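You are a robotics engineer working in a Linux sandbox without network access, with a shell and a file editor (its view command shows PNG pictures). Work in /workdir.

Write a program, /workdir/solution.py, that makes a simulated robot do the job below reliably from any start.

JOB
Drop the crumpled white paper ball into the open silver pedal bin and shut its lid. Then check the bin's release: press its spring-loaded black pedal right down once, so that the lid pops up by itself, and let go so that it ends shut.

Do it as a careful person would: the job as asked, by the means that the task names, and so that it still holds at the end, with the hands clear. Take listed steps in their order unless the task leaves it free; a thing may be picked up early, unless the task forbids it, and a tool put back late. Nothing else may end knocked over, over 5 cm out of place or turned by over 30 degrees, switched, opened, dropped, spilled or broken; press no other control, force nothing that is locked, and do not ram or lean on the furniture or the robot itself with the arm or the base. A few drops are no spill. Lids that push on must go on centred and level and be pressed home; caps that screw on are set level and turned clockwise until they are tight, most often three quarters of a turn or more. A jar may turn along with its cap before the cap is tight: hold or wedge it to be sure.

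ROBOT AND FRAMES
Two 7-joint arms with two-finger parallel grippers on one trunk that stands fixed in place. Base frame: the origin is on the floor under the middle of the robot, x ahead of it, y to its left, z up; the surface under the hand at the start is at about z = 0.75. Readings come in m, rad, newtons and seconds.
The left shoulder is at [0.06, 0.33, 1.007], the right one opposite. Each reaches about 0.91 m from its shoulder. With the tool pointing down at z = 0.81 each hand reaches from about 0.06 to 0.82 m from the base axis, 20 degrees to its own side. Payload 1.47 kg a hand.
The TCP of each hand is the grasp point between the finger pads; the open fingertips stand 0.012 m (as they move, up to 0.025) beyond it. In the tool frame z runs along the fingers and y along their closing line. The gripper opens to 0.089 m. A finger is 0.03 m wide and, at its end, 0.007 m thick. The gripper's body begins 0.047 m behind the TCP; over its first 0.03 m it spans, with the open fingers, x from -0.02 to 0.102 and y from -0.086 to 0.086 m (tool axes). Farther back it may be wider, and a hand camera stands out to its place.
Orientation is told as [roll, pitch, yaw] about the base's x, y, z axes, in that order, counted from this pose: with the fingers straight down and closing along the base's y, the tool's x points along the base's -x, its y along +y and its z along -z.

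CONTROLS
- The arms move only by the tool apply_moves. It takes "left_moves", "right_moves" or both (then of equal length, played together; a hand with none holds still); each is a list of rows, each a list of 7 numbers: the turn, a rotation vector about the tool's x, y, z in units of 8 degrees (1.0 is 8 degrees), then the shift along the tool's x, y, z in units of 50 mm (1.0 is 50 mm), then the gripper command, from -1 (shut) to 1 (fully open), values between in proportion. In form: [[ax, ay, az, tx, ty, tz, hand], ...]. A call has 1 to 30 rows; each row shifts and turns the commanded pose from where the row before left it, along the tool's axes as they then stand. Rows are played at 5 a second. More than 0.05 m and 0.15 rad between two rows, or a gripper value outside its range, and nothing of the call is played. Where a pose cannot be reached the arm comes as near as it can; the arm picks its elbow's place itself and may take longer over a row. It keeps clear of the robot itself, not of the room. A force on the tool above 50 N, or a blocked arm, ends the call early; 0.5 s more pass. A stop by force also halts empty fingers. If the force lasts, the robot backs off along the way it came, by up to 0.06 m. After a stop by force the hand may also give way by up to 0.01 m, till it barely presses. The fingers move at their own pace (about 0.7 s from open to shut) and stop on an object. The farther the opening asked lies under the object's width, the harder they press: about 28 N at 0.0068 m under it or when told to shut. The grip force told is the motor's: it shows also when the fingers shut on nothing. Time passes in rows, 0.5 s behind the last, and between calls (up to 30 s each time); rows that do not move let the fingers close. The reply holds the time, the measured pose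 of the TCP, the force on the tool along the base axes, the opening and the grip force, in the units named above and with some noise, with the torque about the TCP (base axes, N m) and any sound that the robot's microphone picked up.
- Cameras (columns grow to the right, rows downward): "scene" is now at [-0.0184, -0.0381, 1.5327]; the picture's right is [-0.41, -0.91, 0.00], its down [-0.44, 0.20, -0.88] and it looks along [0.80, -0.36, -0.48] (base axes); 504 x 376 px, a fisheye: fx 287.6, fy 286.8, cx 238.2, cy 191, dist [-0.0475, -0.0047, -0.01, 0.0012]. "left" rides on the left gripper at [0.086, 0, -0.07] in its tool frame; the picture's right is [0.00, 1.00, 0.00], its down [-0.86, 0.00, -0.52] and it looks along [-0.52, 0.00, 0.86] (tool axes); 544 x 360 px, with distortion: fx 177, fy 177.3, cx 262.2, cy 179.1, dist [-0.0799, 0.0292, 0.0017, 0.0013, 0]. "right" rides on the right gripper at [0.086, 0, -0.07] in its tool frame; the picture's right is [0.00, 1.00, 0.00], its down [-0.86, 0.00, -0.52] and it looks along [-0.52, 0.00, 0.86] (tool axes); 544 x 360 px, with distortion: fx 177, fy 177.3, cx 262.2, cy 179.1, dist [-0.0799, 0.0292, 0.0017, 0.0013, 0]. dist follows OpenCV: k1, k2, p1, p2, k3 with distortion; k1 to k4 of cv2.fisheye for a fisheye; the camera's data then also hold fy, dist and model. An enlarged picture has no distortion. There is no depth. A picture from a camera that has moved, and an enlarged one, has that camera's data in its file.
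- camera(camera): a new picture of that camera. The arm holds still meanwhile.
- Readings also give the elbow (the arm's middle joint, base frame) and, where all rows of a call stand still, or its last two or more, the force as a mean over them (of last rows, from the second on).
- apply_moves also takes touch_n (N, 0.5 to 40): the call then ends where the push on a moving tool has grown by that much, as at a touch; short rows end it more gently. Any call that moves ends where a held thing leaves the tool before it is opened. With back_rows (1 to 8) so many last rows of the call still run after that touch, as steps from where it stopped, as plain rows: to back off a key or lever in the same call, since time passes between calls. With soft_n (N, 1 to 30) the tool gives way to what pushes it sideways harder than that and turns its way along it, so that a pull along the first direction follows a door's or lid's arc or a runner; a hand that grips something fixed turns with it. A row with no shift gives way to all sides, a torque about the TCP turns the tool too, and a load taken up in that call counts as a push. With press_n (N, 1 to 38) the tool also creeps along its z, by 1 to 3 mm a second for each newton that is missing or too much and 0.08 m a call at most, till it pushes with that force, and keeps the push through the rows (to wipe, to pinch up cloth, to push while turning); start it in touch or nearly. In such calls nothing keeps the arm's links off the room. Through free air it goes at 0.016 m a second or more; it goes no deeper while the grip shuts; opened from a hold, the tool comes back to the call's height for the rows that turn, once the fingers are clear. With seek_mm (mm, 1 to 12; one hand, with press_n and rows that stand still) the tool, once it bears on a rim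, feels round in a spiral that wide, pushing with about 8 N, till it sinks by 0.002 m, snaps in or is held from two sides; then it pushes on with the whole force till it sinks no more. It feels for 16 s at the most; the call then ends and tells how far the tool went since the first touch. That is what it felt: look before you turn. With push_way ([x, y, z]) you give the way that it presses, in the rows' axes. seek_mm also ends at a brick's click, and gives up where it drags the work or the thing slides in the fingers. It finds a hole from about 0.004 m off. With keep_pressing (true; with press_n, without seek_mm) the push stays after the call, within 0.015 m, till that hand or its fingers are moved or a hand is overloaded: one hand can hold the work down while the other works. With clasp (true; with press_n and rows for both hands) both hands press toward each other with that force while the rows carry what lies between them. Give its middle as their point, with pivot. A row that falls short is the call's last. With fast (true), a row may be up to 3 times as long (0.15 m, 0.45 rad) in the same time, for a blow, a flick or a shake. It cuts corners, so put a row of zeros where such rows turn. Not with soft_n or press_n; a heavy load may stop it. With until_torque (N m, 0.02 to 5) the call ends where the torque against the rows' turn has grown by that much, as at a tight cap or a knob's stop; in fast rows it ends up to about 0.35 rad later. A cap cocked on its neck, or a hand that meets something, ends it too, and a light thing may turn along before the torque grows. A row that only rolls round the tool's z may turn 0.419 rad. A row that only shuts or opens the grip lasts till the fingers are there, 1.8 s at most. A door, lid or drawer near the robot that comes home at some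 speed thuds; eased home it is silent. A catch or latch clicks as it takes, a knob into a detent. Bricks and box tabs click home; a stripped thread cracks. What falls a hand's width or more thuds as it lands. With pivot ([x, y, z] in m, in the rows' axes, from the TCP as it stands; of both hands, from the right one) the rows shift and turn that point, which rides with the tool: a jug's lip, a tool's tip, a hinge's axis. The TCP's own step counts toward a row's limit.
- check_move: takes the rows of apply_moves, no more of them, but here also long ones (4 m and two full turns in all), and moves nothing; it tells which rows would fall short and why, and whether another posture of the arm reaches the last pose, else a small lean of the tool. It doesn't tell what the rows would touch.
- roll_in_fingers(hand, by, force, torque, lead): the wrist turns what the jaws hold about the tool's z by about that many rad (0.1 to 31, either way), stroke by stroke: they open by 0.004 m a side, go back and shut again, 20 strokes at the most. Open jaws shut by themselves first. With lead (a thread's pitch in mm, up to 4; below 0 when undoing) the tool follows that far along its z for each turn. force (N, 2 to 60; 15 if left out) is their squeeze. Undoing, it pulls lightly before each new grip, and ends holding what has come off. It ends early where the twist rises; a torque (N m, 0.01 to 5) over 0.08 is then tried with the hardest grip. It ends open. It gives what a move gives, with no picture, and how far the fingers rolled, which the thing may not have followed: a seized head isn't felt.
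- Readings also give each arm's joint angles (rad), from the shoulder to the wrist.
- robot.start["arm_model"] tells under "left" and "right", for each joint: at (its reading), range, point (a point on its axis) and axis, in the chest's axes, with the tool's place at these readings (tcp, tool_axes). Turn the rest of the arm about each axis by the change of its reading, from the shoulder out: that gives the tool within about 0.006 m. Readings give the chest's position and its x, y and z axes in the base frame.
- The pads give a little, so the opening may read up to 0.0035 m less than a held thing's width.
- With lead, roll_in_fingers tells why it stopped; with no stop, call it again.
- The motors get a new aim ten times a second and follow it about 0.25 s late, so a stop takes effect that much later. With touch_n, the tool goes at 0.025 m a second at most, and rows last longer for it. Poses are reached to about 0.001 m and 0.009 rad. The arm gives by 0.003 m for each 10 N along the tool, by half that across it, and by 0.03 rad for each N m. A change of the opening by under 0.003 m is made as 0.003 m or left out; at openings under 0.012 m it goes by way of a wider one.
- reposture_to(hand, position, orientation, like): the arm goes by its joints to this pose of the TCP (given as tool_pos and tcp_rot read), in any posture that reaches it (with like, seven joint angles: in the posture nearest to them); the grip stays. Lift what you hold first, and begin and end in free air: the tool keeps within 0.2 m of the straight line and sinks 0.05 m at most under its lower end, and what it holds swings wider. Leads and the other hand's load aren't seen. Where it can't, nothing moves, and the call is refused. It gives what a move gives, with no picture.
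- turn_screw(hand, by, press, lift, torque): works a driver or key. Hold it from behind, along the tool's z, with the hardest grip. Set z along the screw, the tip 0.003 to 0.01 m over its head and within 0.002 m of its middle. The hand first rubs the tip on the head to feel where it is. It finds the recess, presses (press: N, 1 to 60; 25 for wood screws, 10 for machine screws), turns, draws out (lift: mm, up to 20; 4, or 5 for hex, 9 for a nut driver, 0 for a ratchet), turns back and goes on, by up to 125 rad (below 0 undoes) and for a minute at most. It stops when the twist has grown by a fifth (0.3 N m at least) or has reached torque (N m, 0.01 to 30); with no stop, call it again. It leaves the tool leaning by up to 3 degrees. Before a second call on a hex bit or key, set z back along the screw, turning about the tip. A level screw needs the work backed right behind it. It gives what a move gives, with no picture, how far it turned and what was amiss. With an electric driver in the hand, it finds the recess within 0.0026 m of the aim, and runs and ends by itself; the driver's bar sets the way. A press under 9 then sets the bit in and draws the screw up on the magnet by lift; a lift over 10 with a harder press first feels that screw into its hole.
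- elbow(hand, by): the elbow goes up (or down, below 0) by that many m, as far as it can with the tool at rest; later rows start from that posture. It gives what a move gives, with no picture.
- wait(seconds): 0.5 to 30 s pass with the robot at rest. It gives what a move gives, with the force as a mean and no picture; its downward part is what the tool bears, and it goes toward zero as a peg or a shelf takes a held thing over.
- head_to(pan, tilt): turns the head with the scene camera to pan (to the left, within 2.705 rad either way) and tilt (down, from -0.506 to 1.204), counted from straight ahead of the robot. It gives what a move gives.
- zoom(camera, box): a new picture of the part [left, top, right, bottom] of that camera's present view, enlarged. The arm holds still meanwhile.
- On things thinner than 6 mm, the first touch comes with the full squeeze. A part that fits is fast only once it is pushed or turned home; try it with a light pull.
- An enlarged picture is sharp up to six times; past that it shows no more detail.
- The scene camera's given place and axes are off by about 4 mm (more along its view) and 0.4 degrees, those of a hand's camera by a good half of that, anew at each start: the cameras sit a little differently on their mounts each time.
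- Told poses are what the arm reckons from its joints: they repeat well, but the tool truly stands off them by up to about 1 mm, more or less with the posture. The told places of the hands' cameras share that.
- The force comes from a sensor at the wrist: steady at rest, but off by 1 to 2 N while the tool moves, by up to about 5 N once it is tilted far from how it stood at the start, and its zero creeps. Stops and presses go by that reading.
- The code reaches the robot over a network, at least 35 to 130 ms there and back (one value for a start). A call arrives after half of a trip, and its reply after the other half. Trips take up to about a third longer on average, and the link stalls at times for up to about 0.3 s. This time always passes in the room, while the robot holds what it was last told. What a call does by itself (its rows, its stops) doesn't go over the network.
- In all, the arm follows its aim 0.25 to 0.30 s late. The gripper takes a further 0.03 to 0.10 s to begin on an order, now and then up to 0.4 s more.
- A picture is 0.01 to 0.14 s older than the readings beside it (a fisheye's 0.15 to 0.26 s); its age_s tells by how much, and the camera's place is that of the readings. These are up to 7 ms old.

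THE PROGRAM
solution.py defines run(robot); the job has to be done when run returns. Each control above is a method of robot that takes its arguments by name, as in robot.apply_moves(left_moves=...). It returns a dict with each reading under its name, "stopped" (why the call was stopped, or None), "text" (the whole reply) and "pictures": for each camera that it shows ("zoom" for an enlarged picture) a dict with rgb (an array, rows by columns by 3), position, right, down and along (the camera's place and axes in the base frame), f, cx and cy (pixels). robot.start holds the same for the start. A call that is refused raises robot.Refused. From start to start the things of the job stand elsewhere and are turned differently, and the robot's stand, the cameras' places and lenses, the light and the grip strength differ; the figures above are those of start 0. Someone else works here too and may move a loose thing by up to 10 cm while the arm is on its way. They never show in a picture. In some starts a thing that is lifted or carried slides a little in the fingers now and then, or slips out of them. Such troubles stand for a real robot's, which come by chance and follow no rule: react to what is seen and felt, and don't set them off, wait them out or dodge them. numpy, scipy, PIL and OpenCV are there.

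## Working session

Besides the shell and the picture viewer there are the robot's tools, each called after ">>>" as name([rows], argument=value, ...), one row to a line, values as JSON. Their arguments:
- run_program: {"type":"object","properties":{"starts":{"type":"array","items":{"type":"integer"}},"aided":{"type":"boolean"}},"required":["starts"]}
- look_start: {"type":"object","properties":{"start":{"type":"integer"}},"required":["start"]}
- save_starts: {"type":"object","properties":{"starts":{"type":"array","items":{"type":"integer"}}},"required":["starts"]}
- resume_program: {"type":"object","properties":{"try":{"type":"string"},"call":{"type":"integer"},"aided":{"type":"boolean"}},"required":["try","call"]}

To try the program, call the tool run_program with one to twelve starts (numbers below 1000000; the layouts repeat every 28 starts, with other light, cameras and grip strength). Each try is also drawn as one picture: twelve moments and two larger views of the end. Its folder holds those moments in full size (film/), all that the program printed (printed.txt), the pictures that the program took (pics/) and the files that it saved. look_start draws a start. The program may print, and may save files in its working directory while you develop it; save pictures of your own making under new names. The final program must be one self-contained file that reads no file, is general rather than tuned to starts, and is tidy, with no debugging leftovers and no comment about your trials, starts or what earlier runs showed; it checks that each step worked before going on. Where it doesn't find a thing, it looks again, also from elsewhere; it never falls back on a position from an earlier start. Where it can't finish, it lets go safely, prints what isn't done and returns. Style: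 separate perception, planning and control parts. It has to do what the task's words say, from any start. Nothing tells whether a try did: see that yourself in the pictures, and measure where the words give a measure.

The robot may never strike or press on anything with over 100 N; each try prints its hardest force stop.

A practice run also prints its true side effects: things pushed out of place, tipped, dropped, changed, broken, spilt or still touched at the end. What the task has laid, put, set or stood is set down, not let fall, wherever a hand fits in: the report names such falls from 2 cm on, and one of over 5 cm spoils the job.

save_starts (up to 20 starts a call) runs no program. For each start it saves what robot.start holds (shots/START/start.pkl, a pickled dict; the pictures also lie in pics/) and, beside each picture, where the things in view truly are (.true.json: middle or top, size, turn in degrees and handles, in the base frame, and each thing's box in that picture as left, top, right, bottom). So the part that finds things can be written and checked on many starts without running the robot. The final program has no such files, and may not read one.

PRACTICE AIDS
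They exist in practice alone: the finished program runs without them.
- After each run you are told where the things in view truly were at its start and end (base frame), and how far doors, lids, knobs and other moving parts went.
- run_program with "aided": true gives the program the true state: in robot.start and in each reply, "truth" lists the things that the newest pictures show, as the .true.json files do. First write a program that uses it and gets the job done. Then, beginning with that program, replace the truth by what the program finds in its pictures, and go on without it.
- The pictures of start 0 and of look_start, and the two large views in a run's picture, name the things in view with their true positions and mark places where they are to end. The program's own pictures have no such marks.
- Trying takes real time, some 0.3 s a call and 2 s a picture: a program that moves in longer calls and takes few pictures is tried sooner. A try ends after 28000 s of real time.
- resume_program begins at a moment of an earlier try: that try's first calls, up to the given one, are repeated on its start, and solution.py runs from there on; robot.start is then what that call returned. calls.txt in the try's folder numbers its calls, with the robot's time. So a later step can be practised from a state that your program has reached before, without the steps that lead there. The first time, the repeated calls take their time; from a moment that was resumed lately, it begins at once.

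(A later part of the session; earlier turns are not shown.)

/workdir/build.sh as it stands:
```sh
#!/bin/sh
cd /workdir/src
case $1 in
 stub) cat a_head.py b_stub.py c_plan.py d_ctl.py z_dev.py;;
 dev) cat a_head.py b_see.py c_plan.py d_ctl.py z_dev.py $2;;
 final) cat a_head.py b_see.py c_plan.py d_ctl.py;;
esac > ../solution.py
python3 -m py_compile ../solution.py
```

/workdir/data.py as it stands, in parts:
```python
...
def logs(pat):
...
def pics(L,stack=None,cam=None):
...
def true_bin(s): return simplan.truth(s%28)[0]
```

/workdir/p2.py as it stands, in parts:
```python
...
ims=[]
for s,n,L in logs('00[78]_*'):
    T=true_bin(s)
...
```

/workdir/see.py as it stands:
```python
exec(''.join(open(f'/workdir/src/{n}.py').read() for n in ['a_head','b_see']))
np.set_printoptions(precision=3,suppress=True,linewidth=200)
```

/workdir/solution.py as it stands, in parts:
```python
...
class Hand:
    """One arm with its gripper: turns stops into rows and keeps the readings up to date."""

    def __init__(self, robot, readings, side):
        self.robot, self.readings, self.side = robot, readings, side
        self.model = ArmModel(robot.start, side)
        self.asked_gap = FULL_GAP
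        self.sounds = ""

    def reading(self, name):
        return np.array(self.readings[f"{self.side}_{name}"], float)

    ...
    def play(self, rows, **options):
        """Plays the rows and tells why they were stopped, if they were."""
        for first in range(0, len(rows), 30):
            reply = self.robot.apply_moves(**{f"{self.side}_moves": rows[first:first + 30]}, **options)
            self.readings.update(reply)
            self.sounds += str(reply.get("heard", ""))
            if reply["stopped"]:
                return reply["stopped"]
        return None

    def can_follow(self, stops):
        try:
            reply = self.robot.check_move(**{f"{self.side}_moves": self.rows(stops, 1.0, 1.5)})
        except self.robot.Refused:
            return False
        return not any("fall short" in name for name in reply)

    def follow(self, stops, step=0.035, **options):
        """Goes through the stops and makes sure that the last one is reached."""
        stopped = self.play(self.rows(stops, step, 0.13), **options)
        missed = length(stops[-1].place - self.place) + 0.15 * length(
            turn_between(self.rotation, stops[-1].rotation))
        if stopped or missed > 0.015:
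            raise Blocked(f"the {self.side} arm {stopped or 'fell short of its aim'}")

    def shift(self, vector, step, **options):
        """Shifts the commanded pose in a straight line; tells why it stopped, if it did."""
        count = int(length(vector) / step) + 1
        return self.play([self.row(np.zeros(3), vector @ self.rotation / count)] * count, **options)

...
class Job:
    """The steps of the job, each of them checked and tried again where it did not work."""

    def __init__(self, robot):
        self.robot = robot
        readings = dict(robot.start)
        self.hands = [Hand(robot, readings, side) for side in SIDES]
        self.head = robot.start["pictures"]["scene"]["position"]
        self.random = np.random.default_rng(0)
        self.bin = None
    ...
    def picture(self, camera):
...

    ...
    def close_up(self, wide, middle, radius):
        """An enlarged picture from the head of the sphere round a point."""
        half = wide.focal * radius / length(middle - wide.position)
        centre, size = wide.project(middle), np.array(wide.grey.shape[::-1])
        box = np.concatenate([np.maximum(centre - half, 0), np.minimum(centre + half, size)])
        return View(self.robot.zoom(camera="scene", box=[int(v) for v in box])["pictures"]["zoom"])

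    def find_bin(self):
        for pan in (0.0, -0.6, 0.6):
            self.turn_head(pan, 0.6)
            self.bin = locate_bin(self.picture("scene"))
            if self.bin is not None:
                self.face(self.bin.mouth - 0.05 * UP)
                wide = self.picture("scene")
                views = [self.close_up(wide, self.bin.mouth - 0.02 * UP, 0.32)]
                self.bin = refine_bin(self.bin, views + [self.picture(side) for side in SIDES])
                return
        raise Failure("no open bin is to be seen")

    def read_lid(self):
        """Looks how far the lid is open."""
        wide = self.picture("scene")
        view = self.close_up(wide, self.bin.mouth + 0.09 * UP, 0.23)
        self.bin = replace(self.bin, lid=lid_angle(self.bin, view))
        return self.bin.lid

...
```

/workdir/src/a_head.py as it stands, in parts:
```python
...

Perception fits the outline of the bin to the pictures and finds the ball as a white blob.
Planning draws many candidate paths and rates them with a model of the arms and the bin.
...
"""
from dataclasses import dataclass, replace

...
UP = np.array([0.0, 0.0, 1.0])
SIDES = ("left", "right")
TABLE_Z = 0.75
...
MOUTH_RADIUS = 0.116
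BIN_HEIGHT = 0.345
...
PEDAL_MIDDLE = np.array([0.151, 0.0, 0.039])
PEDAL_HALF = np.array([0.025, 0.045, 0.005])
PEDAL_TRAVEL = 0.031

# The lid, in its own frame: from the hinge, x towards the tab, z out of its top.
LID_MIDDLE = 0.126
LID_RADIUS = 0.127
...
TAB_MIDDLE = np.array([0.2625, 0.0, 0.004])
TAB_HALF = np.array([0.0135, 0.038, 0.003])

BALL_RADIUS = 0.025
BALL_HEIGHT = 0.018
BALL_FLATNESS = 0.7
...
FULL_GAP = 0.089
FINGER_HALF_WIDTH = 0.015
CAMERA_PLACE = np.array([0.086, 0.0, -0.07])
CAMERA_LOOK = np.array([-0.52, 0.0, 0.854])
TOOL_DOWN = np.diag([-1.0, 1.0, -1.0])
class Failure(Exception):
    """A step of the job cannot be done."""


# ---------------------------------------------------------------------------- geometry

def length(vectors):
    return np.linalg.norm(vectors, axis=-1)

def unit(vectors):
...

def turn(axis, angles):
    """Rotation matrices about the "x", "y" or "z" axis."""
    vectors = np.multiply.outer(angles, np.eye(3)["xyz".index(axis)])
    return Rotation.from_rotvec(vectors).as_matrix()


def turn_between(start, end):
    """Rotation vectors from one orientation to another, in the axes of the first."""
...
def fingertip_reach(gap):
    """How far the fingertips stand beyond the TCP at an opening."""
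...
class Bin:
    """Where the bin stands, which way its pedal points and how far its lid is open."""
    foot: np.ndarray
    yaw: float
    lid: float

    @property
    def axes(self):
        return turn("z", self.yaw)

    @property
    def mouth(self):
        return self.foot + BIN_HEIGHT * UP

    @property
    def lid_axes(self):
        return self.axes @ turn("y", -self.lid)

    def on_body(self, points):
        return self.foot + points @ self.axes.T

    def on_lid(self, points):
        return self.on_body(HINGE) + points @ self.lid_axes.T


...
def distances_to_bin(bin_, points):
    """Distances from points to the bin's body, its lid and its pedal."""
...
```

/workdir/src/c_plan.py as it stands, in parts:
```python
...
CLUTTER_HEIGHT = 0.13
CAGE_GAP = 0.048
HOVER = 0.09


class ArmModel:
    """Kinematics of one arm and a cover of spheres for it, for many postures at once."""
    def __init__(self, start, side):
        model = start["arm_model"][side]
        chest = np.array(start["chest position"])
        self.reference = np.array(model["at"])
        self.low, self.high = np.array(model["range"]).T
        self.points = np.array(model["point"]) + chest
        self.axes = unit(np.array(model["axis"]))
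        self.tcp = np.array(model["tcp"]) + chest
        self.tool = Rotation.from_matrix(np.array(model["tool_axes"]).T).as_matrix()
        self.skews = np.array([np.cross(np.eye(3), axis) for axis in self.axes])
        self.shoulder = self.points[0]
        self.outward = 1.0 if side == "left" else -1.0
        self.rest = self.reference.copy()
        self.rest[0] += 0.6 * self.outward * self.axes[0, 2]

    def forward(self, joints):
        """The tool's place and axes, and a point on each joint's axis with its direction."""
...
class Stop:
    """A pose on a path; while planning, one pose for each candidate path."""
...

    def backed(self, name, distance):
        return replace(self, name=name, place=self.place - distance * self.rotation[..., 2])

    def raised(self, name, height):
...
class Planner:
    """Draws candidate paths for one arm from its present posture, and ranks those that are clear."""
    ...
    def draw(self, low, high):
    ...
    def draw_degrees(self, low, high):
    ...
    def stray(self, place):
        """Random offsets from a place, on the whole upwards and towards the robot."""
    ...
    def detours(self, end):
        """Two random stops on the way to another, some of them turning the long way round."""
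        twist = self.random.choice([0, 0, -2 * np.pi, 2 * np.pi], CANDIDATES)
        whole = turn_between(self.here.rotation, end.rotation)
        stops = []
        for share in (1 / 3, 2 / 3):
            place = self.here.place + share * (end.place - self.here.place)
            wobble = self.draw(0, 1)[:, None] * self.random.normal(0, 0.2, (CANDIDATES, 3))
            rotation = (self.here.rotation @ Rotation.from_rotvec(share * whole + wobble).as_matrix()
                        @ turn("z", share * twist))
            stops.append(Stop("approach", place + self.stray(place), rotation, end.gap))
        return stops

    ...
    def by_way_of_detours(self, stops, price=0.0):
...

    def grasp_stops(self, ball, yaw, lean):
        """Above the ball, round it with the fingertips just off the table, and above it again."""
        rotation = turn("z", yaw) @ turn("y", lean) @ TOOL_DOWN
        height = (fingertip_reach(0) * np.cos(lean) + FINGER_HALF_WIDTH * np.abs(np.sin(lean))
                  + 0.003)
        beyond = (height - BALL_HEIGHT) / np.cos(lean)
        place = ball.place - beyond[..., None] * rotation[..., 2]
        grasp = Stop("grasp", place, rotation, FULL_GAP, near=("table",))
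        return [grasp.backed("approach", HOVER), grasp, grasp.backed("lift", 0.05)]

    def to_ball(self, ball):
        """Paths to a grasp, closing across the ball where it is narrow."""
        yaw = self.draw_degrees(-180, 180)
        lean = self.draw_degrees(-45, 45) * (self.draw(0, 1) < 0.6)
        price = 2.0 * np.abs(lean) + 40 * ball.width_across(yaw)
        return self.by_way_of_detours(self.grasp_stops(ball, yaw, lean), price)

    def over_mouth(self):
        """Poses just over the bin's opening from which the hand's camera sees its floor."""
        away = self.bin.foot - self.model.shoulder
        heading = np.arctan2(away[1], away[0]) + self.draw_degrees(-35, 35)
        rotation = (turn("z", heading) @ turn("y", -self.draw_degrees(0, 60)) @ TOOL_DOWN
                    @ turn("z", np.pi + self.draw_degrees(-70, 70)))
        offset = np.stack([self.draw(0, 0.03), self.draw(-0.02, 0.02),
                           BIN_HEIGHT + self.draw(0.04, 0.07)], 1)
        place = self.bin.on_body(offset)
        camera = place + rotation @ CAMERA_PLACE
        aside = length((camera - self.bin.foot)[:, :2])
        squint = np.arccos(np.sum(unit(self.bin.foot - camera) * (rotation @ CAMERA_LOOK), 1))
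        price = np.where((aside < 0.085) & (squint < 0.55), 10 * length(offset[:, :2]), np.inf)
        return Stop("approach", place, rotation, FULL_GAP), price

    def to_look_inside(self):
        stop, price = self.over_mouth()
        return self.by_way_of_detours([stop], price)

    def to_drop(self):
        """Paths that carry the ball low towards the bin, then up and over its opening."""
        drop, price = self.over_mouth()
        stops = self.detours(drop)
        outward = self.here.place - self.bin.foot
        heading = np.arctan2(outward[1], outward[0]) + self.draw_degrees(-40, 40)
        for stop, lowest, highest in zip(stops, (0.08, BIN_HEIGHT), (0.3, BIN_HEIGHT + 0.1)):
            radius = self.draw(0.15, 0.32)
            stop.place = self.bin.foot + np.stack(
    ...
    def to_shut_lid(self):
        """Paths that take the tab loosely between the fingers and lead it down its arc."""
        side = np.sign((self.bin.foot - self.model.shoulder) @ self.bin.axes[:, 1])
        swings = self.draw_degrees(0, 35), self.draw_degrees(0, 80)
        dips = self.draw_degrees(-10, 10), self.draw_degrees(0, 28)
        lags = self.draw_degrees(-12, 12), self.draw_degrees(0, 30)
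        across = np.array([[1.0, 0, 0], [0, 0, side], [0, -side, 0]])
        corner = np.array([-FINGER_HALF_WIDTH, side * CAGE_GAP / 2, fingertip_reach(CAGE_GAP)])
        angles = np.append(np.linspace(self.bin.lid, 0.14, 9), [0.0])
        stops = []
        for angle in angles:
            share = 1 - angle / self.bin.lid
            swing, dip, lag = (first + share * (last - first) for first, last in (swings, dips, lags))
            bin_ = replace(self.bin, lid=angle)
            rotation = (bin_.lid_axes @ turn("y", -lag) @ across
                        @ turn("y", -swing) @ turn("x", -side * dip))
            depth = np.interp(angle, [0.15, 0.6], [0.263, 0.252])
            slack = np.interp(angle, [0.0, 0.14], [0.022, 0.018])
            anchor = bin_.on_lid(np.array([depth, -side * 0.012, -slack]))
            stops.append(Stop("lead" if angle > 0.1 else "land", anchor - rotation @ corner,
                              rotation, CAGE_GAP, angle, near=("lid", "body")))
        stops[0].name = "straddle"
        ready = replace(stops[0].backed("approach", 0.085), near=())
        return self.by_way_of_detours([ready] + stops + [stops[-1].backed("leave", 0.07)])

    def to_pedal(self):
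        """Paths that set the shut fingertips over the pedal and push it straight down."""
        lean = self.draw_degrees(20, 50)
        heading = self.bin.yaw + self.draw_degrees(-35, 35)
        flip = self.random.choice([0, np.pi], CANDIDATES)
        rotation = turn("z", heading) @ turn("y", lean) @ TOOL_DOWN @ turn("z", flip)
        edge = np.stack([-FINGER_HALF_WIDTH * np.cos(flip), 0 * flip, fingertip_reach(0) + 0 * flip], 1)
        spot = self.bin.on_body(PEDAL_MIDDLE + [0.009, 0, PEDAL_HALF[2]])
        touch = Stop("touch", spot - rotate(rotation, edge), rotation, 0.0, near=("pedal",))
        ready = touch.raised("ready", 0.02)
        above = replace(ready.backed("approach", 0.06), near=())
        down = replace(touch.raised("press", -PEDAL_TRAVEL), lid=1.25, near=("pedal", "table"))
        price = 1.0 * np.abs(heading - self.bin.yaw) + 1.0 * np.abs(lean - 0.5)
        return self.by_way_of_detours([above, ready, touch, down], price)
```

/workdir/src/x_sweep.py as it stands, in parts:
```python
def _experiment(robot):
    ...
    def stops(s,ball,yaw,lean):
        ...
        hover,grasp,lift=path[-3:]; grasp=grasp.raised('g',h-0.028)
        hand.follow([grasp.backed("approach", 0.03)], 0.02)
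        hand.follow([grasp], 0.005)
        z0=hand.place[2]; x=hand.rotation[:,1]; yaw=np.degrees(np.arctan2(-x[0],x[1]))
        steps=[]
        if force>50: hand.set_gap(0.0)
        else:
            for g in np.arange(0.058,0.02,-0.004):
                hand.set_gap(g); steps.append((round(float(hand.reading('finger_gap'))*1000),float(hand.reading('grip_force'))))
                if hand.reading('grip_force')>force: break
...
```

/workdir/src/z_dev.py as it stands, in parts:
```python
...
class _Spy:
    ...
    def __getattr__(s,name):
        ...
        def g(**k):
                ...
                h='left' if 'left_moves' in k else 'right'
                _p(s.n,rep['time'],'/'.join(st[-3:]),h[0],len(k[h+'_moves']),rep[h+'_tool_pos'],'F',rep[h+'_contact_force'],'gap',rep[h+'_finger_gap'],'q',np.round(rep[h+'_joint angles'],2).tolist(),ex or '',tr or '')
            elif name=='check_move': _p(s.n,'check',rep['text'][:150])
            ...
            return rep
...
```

View /workdir/v/a.png

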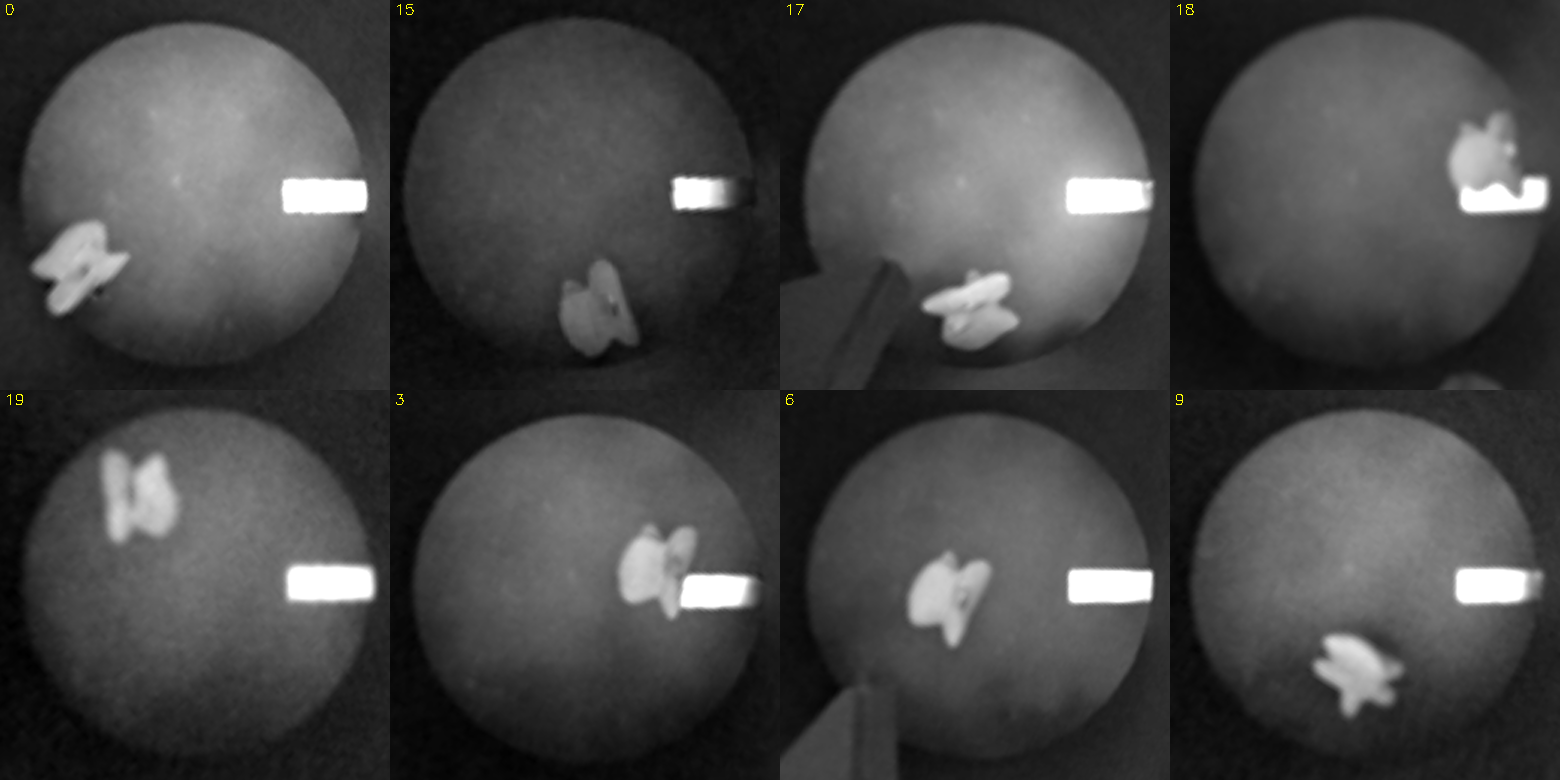

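```bash
cd /workdir && cat > src/b_see.py <<'E'
# -------------------------------------------------------------------------- perception

CLEAR_OF_GRIPPER = 0.85
MAP_STEP = 0.002
LEAST_MOUTH_MATCH = 0.38


class View:
    """A picture with its camera: tells where points of the room lie in it and how they look."""

    def __init__(self, picture, from_hand=False):
        rgb = picture["rgb"].astype(np.float32)
        if from_hand:
            rgb = rgb[:int(CLEAR_OF_GRIPPER * len(rgb))]
        self.shade = np.log(cv2.GaussianBlur(rgb.mean(2), (0, 0), 0.8) + 8)
        self.whiteness = np.log(rgb.min(2) + 8)
        self.size = np.array(self.shade.shape[::-1])
        self.position = np.array(picture["position"])
        self.axes = np.array([picture["right"], picture["down"], picture["along"]])
        self.focal = np.array([picture["f"], picture.get("fy", picture["f"])])
        self.centre = np.array([picture["cx"], picture["cy"]])
        self.model, self.lens = picture.get("model"), picture.get("dist")

    def project(self, points):
        x, y, z = np.moveaxis((points - self.position) @ self.axes.T, -1, 0)
        depth = np.maximum(z, 1e-3)
        u, v = x / depth, y / depth
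        square = u * u + v * v + 1e-12
        if self.model == "fisheye":
            angle = np.arctan(np.sqrt(square))
            scale = angle * np.polyval([*self.lens[3::-1], 1], angle ** 2) / np.sqrt(square)
            u, v = scale * u, scale * v
        elif self.lens is not None:
            k1, k2, p1, p2, k3 = self.lens
            scale = np.polyval([k3, k2, k1, 1], square) + 2 * (p1 * v + p2 * u)
            u, v = scale * u + p2 * square, scale * v + p1 * square
        pixels = self.centre + self.focal * np.stack([u, v], -1)
        return np.where((z > 1e-3)[..., None], pixels, -1.0)

    def sample(self, image, points):
        """The values of an image of this view at points of the room; NaN where none is shown."""
        pixels = np.moveaxis(self.project(points), -1, 0)[::-1]
        return ndimage.map_coordinates(image, pixels, order=1, cval=np.nan)

    def contrast(self, points, normals, width):
        """How much brighter it is outside an edge than inside, from -1 to 1."""
        step = np.nan_to_num(self.sample(self.shade, points + width * normals)
                             - self.sample(self.shade, points - width * normals))
        return step / (np.abs(step) + 0.5)


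def grid(middle, reach, step):
    """Points of a level square, in rows and columns."""
    offsets = np.arange(-reach, reach + step / 2, step)
    x, y = np.meshgrid(offsets, offsets)
    return middle + np.stack([x, y, 0 * x], -1)


def circle_edge(middle, radius):
    """Points of a level circle, with their outward normals."""
    normals = turn("z", np.linspace(0, 2 * np.pi, 48, endpoint=False))[:, :, 0]
    return middle + radius * normals, normals


def plate_edge(middle, half):
    """Points along the front and the sides of a level plate, with their outward normals."""
    along = np.linspace(-0.75, 0.75, 6)[:, None]
    x, y, _ = np.eye(3)
    points = np.concatenate([x + along * y, y + along * x, -y + along * x])
    return middle + points * half, np.repeat([x, y, -y], len(along), axis=0)


MOUTH_EDGE = circle_edge(BIN_HEIGHT * UP, MOUTH_RADIUS)
PEDAL_EDGE = plate_edge(PEDAL_MIDDLE + PEDAL_HALF * UP, PEDAL_HALF)
LID_EDGE = circle_edge(np.array([LID_MIDDLE, 0, 0]), LID_RADIUS)
TAB_EDGE = plate_edge(TAB_MIDDLE, TAB_HALF)


def mouth_match(view, feet, width):
    """How well the dark opening shows over each of these places of the bin's foot."""
    points, normals = MOUTH_EDGE
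    return view.contrast(feet[..., None, :] + points, normals, width).mean(-1)


def lid_match(view, bin_, width):
    disc_, tab = (np.abs(view.contrast(bin_.on_lid(points), normals @ bin_.lid_axes.T, width)).mean()
                  for points, normals in (LID_EDGE, TAB_EDGE))
    return disc_ + 0.3 * tab


def bin_match(view, bin_, width):
    points, normals = PEDAL_EDGE
    pedal = np.abs(view.contrast(bin_.on_body(points), normals @ bin_.axes.T, width)).mean()
    return mouth_match(view, bin_.foot, width) + lid_match(view, bin_, width) + 0.5 * pedal


def climb(match, guess, steps):
    """The values near a guess that give the best match, going from broad edges to fine ones."""
    values = np.array(guess, float)
    for scale in (1.0, 0.5, 0.25):
        simplex = values + scale * np.vstack([0 * values, np.diag(steps)])
        values = optimize.minimize(
            lambda trial: -match(trial, 0.008 * scale), values, method="Nelder-Mead",
            options={"initial_simplex": simplex, "xatol": 2e-4, "fatol": 1e-3}).x
    return values


def fit_mouth(view, near, reach):
    """The place of the bin's foot by its opening, or None if a view shows none round a place."""
    step = max(reach / 60, 0.003)
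    feet = grid(at_height(near, TABLE_Z), reach, step).reshape(-1, 3)
    foot = feet[mouth_match(view, feet, max(step, 0.005)).argmax()]
    foot = climb(lambda place, width: mouth_match(view, place, width), foot, [0.006] * 3)
    found = mouth_match(view, foot, 0.004) > LEAST_MOUTH_MATCH and abs(foot[2] - TABLE_Z) < 0.04
    return foot if found else None


def fit_bin(view, near):
    """The open bin as it appears in a view round a place, or None."""
    foot = fit_mouth(view, near, 0.05)
    if foot is None:
        return None
    rough = max((Bin(foot, yaw, lid) for yaw in np.radians(np.arange(0, 360, 4))
                 for lid in np.radians(np.arange(70, 111, 4))),
                key=lambda bin_: bin_match(view, bin_, 0.008))
    values = climb(lambda trial, width: bin_match(view, Bin(trial[:3], *trial[3:]), width),
                   [*foot, rough.yaw, rough.lid], [0.005] * 3 + [0.05] * 2)
    return Bin(values[:3], *values[3:])


def lid_angle(view, bin_):
    """How far the lid is open now, of a bin that was fitted with the same camera."""
    return max(np.radians(np.arange(0, 111)),
               key=lambda angle: lid_match(view, replace(bin_, lid=angle), 0.004))


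@dataclass
class Ball:
    """Where the ball lies, the points that it covers round that place, and how it stands out."""
    place: np.ndarray
    cover: np.ndarray
    contrast: float

    def width_along(self, directions):
        return np.ptp(directions @ self.cover.T, axis=-1)

    @property
    def widths(self):
        return self.width_along(turn("z", np.linspace(0, np.pi, 18, endpoint=False))[:, :, 0])


def disc(diameter):
    size = int(diameter / MAP_STEP) | 1
    return cv2.getStructuringElement(cv2.MORPH_ELLIPSE, (size, size))


def bright_patches(white):
    """Patches of a map, about the ball's area, above any level: box, mask and ring round it."""
    border = 8
    for level in np.arange(np.log(30), np.log(250), 0.1):
        mask = cv2.morphologyEx((white > level).astype(np.uint8), cv2.MORPH_OPEN, disc(0.007))
        _, labels, stats, _ = cv2.connectedComponentsWithStats(mask)
        for label, (left, top, width, height, area) in enumerate(stats):
            room = min(left, top, len(white) - max(left + width, top + height))
            if 0.0008 < area * MAP_STEP ** 2 < 0.005 and room >= border:
                box = np.s_[top - border:top + height + border, left - border:left + width + border]
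                patch = (labels[box] == label).astype(np.uint8)
                ring = cv2.dilate(patch, disc(0.024)) > cv2.dilate(patch, disc(0.007))
                yield box, patch > 0, ring


def stands_out(white, patch, ring):
    return np.median(white[patch]) - np.percentile(white[ring], 70)


def behind_bin(view, bin_, point):
    line = view.position + np.linspace(0, 1, 100)[:, None] * (point - view.position)
    return min(gaps.min() for gaps in distances_to_bin(bin_, line).values()) < 0


def balls_on_table(view, bin_, near, reach):
    """What a view shows round a place with the ball's size and whiteness, the clearest first."""
    points = grid(at_height(near, TABLE_Z + BALL_HEIGHT), reach, MAP_STEP)
    white = view.sample(view.whiteness, points)
    balls = []
    for box, patch, ring in bright_patches(white):
        place = points[box][patch].mean(0)
        sight, cover = place - view.position, points[box][patch] - place
        stretch = np.hypot(1, BALL_FLATNESS * length(sight[:2]) / sight[2])
        away = unit(at_height(sight, 0))
        cover -= (1 - 1 / stretch) * np.outer(cover @ away, away)
        ball = Ball(place, cover, stands_out(white[box], patch, ring))
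        if (ball.contrast > 0.6 and 0.026 < ball.widths.min() < 0.058
                and 0.042 < ball.widths.max() < 0.075 and not behind_bin(view, bin_, place)):
            balls.append(ball)
    return sorted(balls, key=lambda ball: -ball.contrast)


def ball_inside(view, bin_):
    """Whether a view from over the opening shows the ball on the bin's floor, beside the lever."""
    if length((view.position - bin_.foot)[:2]) > MOUTH_RADIUS:
        return False
    points = grid(BIN_FLOOR * UP, MOUTH_RADIUS + 0.03, MAP_STEP)
    white = view.sample(view.whiteness, bin_.on_body(points))
    beside_lever = (np.abs(points - LEVER_MIDDLE) > LEVER_HALF)[..., :2].any(-1)
    on_floor = beside_lever & (length(points[..., :2]) < MOUTH_RADIUS)
    for box, patch, ring in bright_patches(white):
        patch, ring = patch & on_floor[box], ring & beside_lever[box]
        if patch.sum() * MAP_STEP ** 2 > 0.0005 and stands_out(white[box], patch, ring) > 0.25:
            return True
    return False


E
python3 - <<'E'
import re
p='/workdir/src/a_head.py'; s=open(p).read()
s=s.replace('from dataclasses import','from contextlib import contextmanager\nfrom dataclasses import')
s=s.replace('HINGE = ','BIN_FLOOR = 0.03\nHINGE = ',1)
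s=s.replace('PEDAL_TRAVEL = 0.031\n','PEDAL_TRAVEL = 0.031\nLEVER_MIDDLE = np.array([0.095, 0.0, 0.03])\nLEVER_HALF = np.array([0.045, 0.019, 0.005])\n')
s=s.replace('BALL_RADIUS = 0.025\n','# The ball: the height of its middle, and its height over its width.\n')
s=s.replace('''    """A step of the job cannot be done."""
''','''    """A step of the job cannot be done."""


class Setback(Failure):
    """An attempt at a step went wrong, and another one may work."""
''')
s=s.replace('def turn(axis','''def at_height(point, z):
    return np.array([point[0], point[1], z])


def turn(axis''')
open(p,'w').write(s)

p='/workdir/src/c_plan.py'; s=open(p).read()
a=s.index('    def grasp_stops'); b=s.index('    def to_look_inside')
s=s[:a]+'''    def to_ball(self, ball):
        """Paths to a grasp with the fingertips at the table, upright and across the narrow way."""
        lean = self.draw_degrees(-45, 45) * (self.draw(0, 1) < 0.5)
        rotation = turn("z", self.draw_degrees(-180, 180)) @ turn("y", lean) @ TOOL_DOWN
        height = fingertip_reach(HELD_GAP) * np.cos(lean) + FINGER_HALF_WIDTH * np.abs(np.sin(lean))
        place = ball.place - ((height - BALL_HEIGHT) / np.cos(lean))[:, None] * rotation[..., 2]
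        grasp = Stop("grasp", place, rotation, FULL_GAP, near=("table",))
        price = 4 * np.abs(lean) + 40 * ball.width_along(rotation[..., 1])
        return self.by_way_of_detours([grasp.backed("approach", HOVER), grasp], price)

    def to_look_behind(self):
        """Paths to a place beside the bin from which the hand's camera sees what it hides."""
        place = self.bin.foot + np.stack(
            [self.draw(-0.1, 0.1), self.model.outward * self.draw(0.22, 0.35), self.draw(0.3, 0.5)], 1)
        rotation = (turn("z", self.draw_degrees(-180, 180)) @ turn("y", self.draw_degrees(0, 30))
                    @ TOOL_DOWN)
        stop = Stop("approach", place, rotation, FULL_GAP)
        hidden = self.bin.foot + 0.15 * unit(at_height(self.bin.foot, 0))
        return self.by_way_of_detours([stop], 3 * stop.squint(hidden) - 3 * stop.camera[:, 0])

    def over_mouth(self):
        """Poses just over the bin's opening from which the hand's camera sees its floor."""
        away = self.bin.foot - self.model.shoulder
        heading = np.arctan2(away[1], away[0]) + self.draw_degrees(-35, 35)
        rotation = (turn("z", heading) @ turn("y", -self.draw_degrees(0, 60)) @ TOOL_DOWN
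                    @ turn("z", np.pi + self.draw_degrees(-70, 70)))
        offset = np.stack([self.draw(0, 0.03), self.draw(-0.02, 0.02),
                           BIN_HEIGHT + self.draw(0.04, 0.07)], 1)
        stop = Stop("approach", self.bin.on_body(offset), rotation, FULL_GAP)
        aside = length((stop.camera - self.bin.foot)[:, :2])
        sees_floor = (aside < 0.085) & (stop.squint(self.bin.foot) < 0.55)
        return stop, np.where(sees_floor, 10 * length(offset[:, :2]), np.inf)

'''+s[b:].replace('to_look_inside','to_mouth')
s=s.replace('''    def backed(self''','''    @property
    def camera(self):
        return self.place + self.rotation @ CAMERA_PLACE

    def squint(self, point):
        """How far a point lies off the line of sight of the hand's camera."""
        return np.arccos(np.sum(unit(point - self.camera) * (self.rotation @ CAMERA_LOOK), -1))

    def backed(self''')
s=s.replace('HOVER = 0.09','HELD_GAP = 0.03\nHOVER = 0.09')
s=s.replace('''            stops.append(Stop("approach", place + self.stray(place), rotation, end.gap))
''','''            place = place + self.stray(place)
            place[:, 2] = np.maximum(place[:, 2], TABLE_Z + CLUTTER_HEIGHT)
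            stops.append(Stop("approach", place, rotation, end.gap))
''')
open(p,'w').write(s)
E
cat > src/d_ctl.py <<'E'
# ----------------------------------------------------------------------------- control

TRIES = 4
BALL_TRIES = 10
LID_SHUT = np.radians(5)
LID_POPPED = np.radians(50)
WORKPLACE = np.array([0.6, 0.0, TABLE_Z])


class Hand:
    """One arm with its gripper: turns stops into rows and keeps the readings up to date."""

    def __init__(self, robot, readings, side):
        self.robot, self.readings, self.side = robot, readings, side
        self.model = ArmModel(robot.start, side)
        self.asked_gap = FULL_GAP
        self.sounds = ""

    def reading(self, name):
        return np.array(self.readings[f"{self.side}_{name}"], float)

    @property
    def place(self):
        return self.reading("tool_pos")

    @property
    def rotation(self):
        return Rotation.from_euler("xyz", self.reading("tcp_rot")).as_matrix() @ TOOL_DOWN

    @property
    def joints(self):
        return self.reading("joint angles")

    @property
    def holds_something(self):
        return self.asked_gap == 0 and self.reading("finger_gap") > 0.004

    @property
    def at_rest(self):
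        return length(self.place - self.model.forward(self.model.rest[None])[0][0]) < 0.03

    def spheres(self):
        cover = self.model.spheres(self.joints[None], FULL_GAP)
        parts = cover["hand"], cover["links"]
        return np.concatenate([m[0] for m, _ in parts]), np.concatenate([r for _, r in parts])

    def row(self, swing, shift):
        return [*map(float, swing / np.radians(8)), *map(float, shift / 0.05),
                2 * self.asked_gap / FULL_GAP - 1]

    def rows(self, stops, step, swing_step):
        place, rotation, rows = self.place, self.rotation, []
        for stop in stops:
            shift, swing = stop.place - place, turn_between(rotation, stop.rotation)
            count = int(max(length(shift) / step, length(swing) / swing_step)) + 1
            for done in range(count):
                axes = rotation @ Rotation.from_rotvec(swing * done / count).as_matrix()
                rows.append(self.row(swing / count, shift @ axes / count))
            place, rotation = stop.place, stop.rotation
        return rows

    def play(self, rows, **options):
        """Plays the rows and tells why they were stopped, if they were."""
        for first in range(0, len(rows), 30):
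            moves = {f"{self.side}_moves": rows[first:first + 30]}
            reply = self.robot.apply_moves(**moves, **options)
            self.readings.update(reply)
            self.sounds += str(reply.get("heard", ""))
            if reply["stopped"]:
                return reply["stopped"]
        return None

    def can_follow(self, stops):
        try:
            reply = self.robot.check_move(**{f"{self.side}_moves": self.rows(stops, 1.0, 1.5)})
        except self.robot.Refused:
            return False
        return not any("fall short" in name for name in reply)

    def follow(self, stops, step=0.035, **options):
        """Goes through the stops and makes sure that the last one is reached."""
        stopped = self.play(self.rows(stops, step, 0.13), **options)
        missed = length(stops[-1].place - self.place) + 0.15 * length(
            turn_between(self.rotation, stops[-1].rotation))
        if stopped or missed > 0.015:
            raise Setback(stopped or f"the {self.side} arm fell short of its aim")

    def shift(self, vector, step, **options):
        """Shifts the commanded pose in a straight line; tells why it stopped, if it did."""
        count = int(length(vector) / step) + 1
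        return self.play([self.row(np.zeros(3), vector @ self.rotation / count)] * count, **options)

    def withdraw(self, distance):
        self.shift(-distance * self.rotation[:, 2], 0.012)

    def set_gap(self, gap):
        if gap != self.asked_gap:
            self.asked_gap = gap
            self.play([self.row(np.zeros(3), np.zeros(3))])


class Eyes:
    """The head and the cameras."""

    def __init__(self, robot):
        self.robot = robot
        self.place = np.array(robot.start["pictures"]["scene"]["position"])
        self.aim = None

    def of_hand(self, hand):
        return View(self.robot.camera(camera=hand.side)["pictures"][hand.side], from_hand=True)

    def towards(self, point):
        """A picture from the head, turned to face a point."""
        x, y, z = point - self.place
        aim = {"pan": float(np.arctan2(y, x)), "tilt": float(min(np.arctan2(-z, np.hypot(x, y)), 1.2))}
        if aim != self.aim:
            self.aim = aim
            self.robot.head_to(**aim)
            self.robot.wait(seconds=0.5)
        return View(self.robot.camera(camera="scene")["pictures"]["scene"])

    def close_up(self, middle, radius):
        """An enlarged picture from the head of the sphere round a point."""
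        wide = self.towards(middle)
        centre, half = wide.project(middle), wide.focal * radius / length(middle - wide.position)
        box = [*np.maximum(centre - half, 0), *np.minimum(centre + half, wide.size)]
        return View(self.robot.zoom(camera="scene", box=[int(v) for v in box])["pictures"]["zoom"])


def named(path, name):
    return [stop for stop in path if stop.name == name]


class Job:
    """The steps of the job, each of them checked and tried again where it did not work."""

    def __init__(self, robot):
        self.robot = robot
        self.readings = dict(robot.start)
        self.hands = [Hand(robot, self.readings, side) for side in SIDES]
        self.eyes = Eyes(robot)
        self.random = np.random.default_rng(0)
        self.bin = None
        self.bin_from_head = None
        self.ball = None

    def pause(self, seconds):
        self.readings.update(self.robot.wait(seconds=seconds))

    @contextmanager
    def attempt(self):
        """Lets a setback end an attempt, and gives things time to come to rest after it."""
        try:
            yield
        except Setback as reason:
            print(f"Setback: {reason}.")
            self.pause(1.0)

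    # Moving

    def by_nearness(self, point):
        return sorted(self.hands, key=lambda hand: length(hand.model.shoulder - point))

    def other(self, hand):
        return next(other for other in self.hands if other is not hand)

    def path_for(self, hand, paths_for):
        """The best path for a hand that is clear and that the robot can follow."""
        planner = Planner(hand.model, hand.joints, self.other(hand).spheres(), self.bin, self.random)
        for _ in range(3):
            for path in paths_for(planner)[:6]:
                if hand.can_follow(path):
                    return path
        raise Setback(f"no clear path was found for the {hand.side} arm")

    def approach(self, goal, paths_for, gap):
        """Takes the nearer hand that has a path to the start of its work, with the other at rest."""
        for hand in self.by_nearness(goal):
            self.rest(self.other(hand))
            with self.attempt():
                path = self.path_for(hand, paths_for)
                break
        else:
            raise Setback("neither arm gets there")
        hand.set_gap(gap)
        hand.follow(named(path, "approach"))
        return hand, path

    def rest(self, hand):
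        for _ in range(TRIES):
            if hand.at_rest:
                return hand.set_gap(FULL_GAP)
            with self.attempt():
                hand.follow(self.path_for(hand, Planner.to_rest))
        raise Failure(f"the {hand.side} arm does not get clear")

    def clear_hands(self):
        for hand in self.hands:
            self.rest(hand)

    # Looking

    def find_bin(self):
        for aside in (0.0, -0.4, 0.4):
            foot = fit_mouth(self.eyes.towards(WORKPLACE + [0, aside, BIN_HEIGHT]),
                             WORKPLACE + [0, aside, 0], 0.4)
            if foot is not None:
                self.bin_from_head = fit_bin(self.eyes.close_up(foot + BIN_HEIGHT * UP, 0.33), foot)
            if self.bin_from_head is not None:
                foot = at_height(self.bin_from_head.foot, TABLE_Z)
                self.bin = replace(self.bin_from_head, foot=foot)
                return
        raise Failure("no open bin is to be seen")

    def read_lid(self):
        """Looks how far the lid is open."""
        view = self.eyes.close_up(self.bin_from_head.mouth, 0.33)
        self.bin = replace(self.bin, lid=lid_angle(view, self.bin_from_head))
        return self.bin.lid

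    def lookouts(self):
        """Views in search of the ball: first from where the cameras are, then from elsewhere."""
        hands = self.by_nearness(self.bin.foot if self.ball is None else self.ball.place)
        yield self.eyes.towards(self.bin.foot)
        yield from map(self.eyes.of_hand, hands)
        self.clear_hands()
        for aside in (-0.3, 0.3):
            yield self.eyes.towards(self.bin.foot + [0, aside, 0])
        for hand in hands:
            yield self.eyes.of_hand(hand)
            for paths_for in (Planner.to_mouth, Planner.to_look_behind):
                with self.attempt():
                    hand.follow(self.path_for(hand, paths_for))
                yield self.eyes.of_hand(hand)
            self.rest(hand)

    def find_ball(self):
        """The ball on the table, if possible as two views agree on it; None if it is in the bin."""
        sightings = []
        for view in self.lookouts():
            if ball_inside(view, self.bin):
                return None
            for ball in balls_on_table(view, self.bin, self.bin.foot, 0.6):
                if any(length(ball.place - other.place) < 0.035 and length(view.position - seer) > 0.1
                       for other, seer in sightings):
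                    return ball
                sightings.append((ball, view.position))
        if not sightings:
            raise Failure("the ball is to be seen neither on the table nor in the bin")
        return max((ball for ball, _ in sightings), key=lambda ball: ball.contrast)

    def sight_ball(self, hand):
        """Looks at the ball from the hand over it, and tells how far it lies from where it was."""
        before = self.ball.place
        balls = balls_on_table(self.eyes.of_hand(hand), self.bin, before, 0.17)
        if not balls:
            raise Setback("the ball is no longer where it was seen")
        self.ball = balls[0]
        return self.ball.place - before

    def sight_mouth(self, hand):
        """Looks at the opening from the hand over it, and tells how far it lies from where it was."""
        before = self.bin.foot
        foot = fit_mouth(self.eyes.of_hand(hand), before, 0.06)
        if foot is None:
            raise Setback("the opening of the bin is not seen under the hand")
        self.bin = replace(self.bin, foot=at_height(foot, TABLE_Z))
        return self.bin.foot - before

    # The ball

    def hover_over_ball(self):
        """Brings an open hand over the ball, turned to its narrow way; gives it with its grasp."""
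        for look in range(TRIES):
            hand, path = self.approach(
                self.ball.place, lambda planner: planner.to_ball(self.ball), FULL_GAP)
            moved = self.sight_ball(hand)
            excess = self.ball.width_along(hand.rotation[:, 1]) - self.ball.widths.min()
            if length(moved) < 0.015 and (excess < 0.01 or look > 0):
                return hand, replace(path[-1], place=path[-1].place + moved)
        raise Setback("the ball does not stay in one place")

    def pick(self):
        hand, grasp = self.hover_over_ball()
        try:
            hand.follow([grasp.backed("approach", HOVER / 2)], 0.02)
            if length(self.sight_ball(hand)) > 0.012:
                raise Setback("the ball has been moved")
            hand.follow([grasp], 0.005, touch_n=6)
            hand.set_gap(0.0)
        finally:
            hand.withdraw(0.06)
        if not hand.holds_something:
            raise Setback("the ball did not stay in the fingers")
        return hand

    def drop(self, hand):
        """Carries the ball over the opening, lets it go, and looks whether it lies in the bin."""
        high = hand.place[2] > self.bin.mouth[2]
        hand.follow(self.path_for(hand, Planner.to_mouth if high else Planner.to_drop), 0.028)
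        if length(self.sight_mouth(hand)) > 0.025:
            raise Setback("the hand is not over the middle of the bin")
        hand.set_gap(FULL_GAP)
        self.pause(1.0)
        if not ball_inside(self.eyes.of_hand(hand), self.bin):
            raise Setback("the ball is not seen in the bin")

    def bin_the_ball(self):
        self.find_bin()
        for _ in range(BALL_TRIES):
            with self.attempt():
                holder = next((hand for hand in self.hands if hand.holds_something), None)
                if holder is None:
                    self.ball = self.find_ball()
                    if self.ball is None:
                        return
                return self.drop(holder or self.pick())
        raise Failure("the ball did not get into the bin")

    # The lid

    def lead_lid_down(self):
        hand, path = self.approach(self.bin.on_lid(TAB_MIDDLE), Planner.to_shut_lid, CAGE_GAP)
        try:
            hand.follow(named(path, "straddle"), 0.005, touch_n=8)
            hand.follow(named(path, "lead"), 0.014)
            self.bin = replace(self.bin, lid=0.0)
            hand.follow(named(path, "land"), 0.004, touch_n=8)
        finally:
            hand.withdraw(LID_LEAVE)

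    def shut_lid(self):
        for _ in range(TRIES):
            with self.attempt():
                self.lead_lid_down()
            self.clear_hands()
            if self.read_lid() < LID_SHUT:
                return
        raise Failure("the lid does not shut")

    # The pedal

    def press_pedal(self):
        """Pushes the pedal to its stop and eases it up again; tells whether the lid popped up."""
        hand, path = self.approach(self.bin.on_body(PEDAL_MIDDLE), Planner.to_pedal, 0.0)
        try:
            hand.follow(named(path, "ready"), 0.012)
            top, hand.sounds = hand.place[2], ""
            hand.shift(-(PEDAL_READY + PEDAL_TRAVEL - 0.005) * UP, 0.002, touch_n=22)
            hand.shift(-0.02 * UP, 0.0008, touch_n=10)
            popped = self.read_lid() > LID_POPPED or "click" in hand.sounds
            hand.shift((top - 0.012 - hand.place[2]) * UP, 0.0013)
            hand.shift(0.012 * UP, 0.006)
            self.bin = replace(self.bin, lid=0.0)
        finally:
            hand.withdraw(PEDAL_LEAVE)
        return popped

    def check_release(self):
        for _ in range(TRIES):
            popped = False
            with self.attempt():
                popped = self.press_pedal()
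            self.clear_hands()
            if popped:
                break
        else:
            raise Failure("the pedal does not lift the lid")
        if self.read_lid() > LID_SHUT:
            print("The lid did not come down by itself.")
            self.shut_lid()

    # Giving up

    def let_go(self):
        """Sets a held ball back on the table and takes the hands away."""
        for hand in self.hands:
            if hand.holds_something:
                with self.attempt():
                    path = self.path_for(hand, lambda planner: planner.to_ball(self.ball))
                    hand.follow(named(path, "approach"))
                    hand.follow([path[-1].raised("set down", 0.005)], 0.005, touch_n=6)
                hand.set_gap(FULL_GAP)
                hand.withdraw(HOVER)
        if self.bin is not None:
            self.clear_hands()


def run(robot):
    job = Job(robot)
    steps = [("dropping the ball into the bin", job.bin_the_ball),
             ("shutting the lid", job.shut_lid),
             ("checking the pedal", job.check_release)]
    try:
        while steps:
            steps[0][1]()
            print(f"Done: {steps.pop(0)[0]}.")
    except (Failure, robot.Refused) as reason:
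        print(f"Not done: {', '.join(name for name, _ in steps)} ({reason}).")
        try:
            job.let_go()
        except (Failure, robot.Refused) as reason:
            print(f"Not done: taking the hands away ({reason}).")
E
python3 - <<'E'
p='/workdir/src/c_plan.py'; s=open(p).read()
s=s.replace('HOVER = 0.09','HOVER = 0.09\nLID_LEAVE = 0.07\nPEDAL_READY = 0.02\nPEDAL_LEAVE = 0.06')
s=s.replace('backed("leave", 0.07)','backed("leave", LID_LEAVE)').replace('touch.raised("ready", 0.02)','touch.raised("ready", PEDAL_READY)').replace('ready.backed("approach", 0.06)','ready.backed("approach", PEDAL_LEAVE)')
open(p,'w').write(s)
E
cat > p6.py <<'E'
from see import *; from data import *
for s,n,L in logs('00[78]_*'):
    T=true_bin(s); zs=list(pics(L,cam=['zoom'])); b=fit_bin(View(zs[0][2]),T.foot); out=[]
    for e,c,p in zs:
        v=View(p); m=np.array([lid_match(v,replace(b,lid=a),0.004) for a in np.radians(np.arange(111))]); k=m.argmax(); m2=m[np.abs(np.arange(111)-k)>10].max()
        out.append(f"{e['truth']['pedal bin lid']['now']:.0f}->{k} ({m[k]:.2f}/{m2:.2f}) mouth {mouth_match(v,b.foot,.004):.2f} {fit_mouth(v,T.foot,0.3) is not None}")
    print(s,out,[ball_inside(View(p,True),T) for e,c,p in pics(L,'drop')])
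E
python3 p6.py
```

```text
0 ['94->95 (0.61/0.42) mouth 0.66 True', '-0->1 (0.35/0.22) mouth -0.17 False', '66->67 (0.61/0.43) mouth 0.67 True', '-0->1 (0.36/0.21) mouth -0.17 False'] [True]
14 ['94->95 (0.63/0.43) mouth 0.63 True'] []
15 ['94->95 (0.54/0.41) mouth 0.65 True', '-0->3 (0.39/0.22) mouth -0.25 False', '66->66 (0.58/0.42) mouth 0.67 True', '-0->3 (0.39/0.23) mouth -0.25 False'] [True]
17 ['94->95 (0.60/0.38) mouth 0.65 True', '-0->1 (0.37/0.31) mouth -0.14 False', '67->67 (0.60/0.39) mouth 0.66 True', '-0->1 (0.37/0.31) mouth -0.14 False'] [True]
18 ['94->95 (0.49/0.42) mouth 0.67 True', '-0->2 (0.48/0.22) mouth -0.28 False', '66->66 (0.64/0.35) mouth 0.52 True', '-0->2 (0.49/0.23) mouth -0.28 False'] [True]
19 ['94->95 (0.59/0.42) mouth 0.66 True', '-0->2 (0.33/0.22) mouth -0.22 False', '67->66 (0.62/0.43) mouth 0.66 True', '-0->2 (0.33/0.22) mouth -0.22 False'] [True]
21 ['94->95 (0.56/0.41) mouth 0.67 True'] []
26 ['94->95 (0.50/0.43) mouth 0.63 True'] []
3 ['94->94 (0.54/0.48) mouth 0.68 True', '-0->2 (0.45/0.24) mouth -0.26 False', '67->66 (0.65/0.46) mouth 0.70 True', '-0->2 (0.44/0.25) mouth -0.27 False'] [True]
5 ['94->95 (0.57/0.42) mouth 0.66 True'] []
6 ['94->95 (0.55/0.43) mouth 0.65 True', '-0->3 (0.38/0.27) mouth -0.22 False', '67->67 (0.57/0.40) mouth 0.67 True', '-0->3 (0.38/0.27) mouth -0.22 False'] [True]
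8 ['94->94 (0.55/0.47) mouth 0.66 True'] []
9 ['94->95 (0.52/0.44) mouth 0.64 True', '-0->3 (0.40/0.26) mouth -0.21 False', '67->67 (0.62/0.46) mouth 0.66 True', '-0->3 (0.41/0.26) mouth -0.22 False'] [True]
```

```bash
cd /workdir && python3 - <<'E'
p='/workdir/src/b_see.py'; s=open(p).read()
s=s.replace('''    return max(np.radians(np.arange(0, 111)),
               key=''','''    covered = mouth_match(view, bin_.foot, 0.004) < 0.15
    return max(np.radians(np.arange(0, 30) if covered else np.arange(10, 111)),
               key=''')
open(p,'w').write(s)
p='/workdir/src/d_ctl.py'; s=open(p).read()
s=s.replace('LID_SHUT = np.radians(5)','LID_SHUT = np.radians(7)')
open(p,'w').write(s)
E
./build.sh dev && python3 -m pyflakes solution.py 2>/dev/null | head
```

```text
(no output)
```

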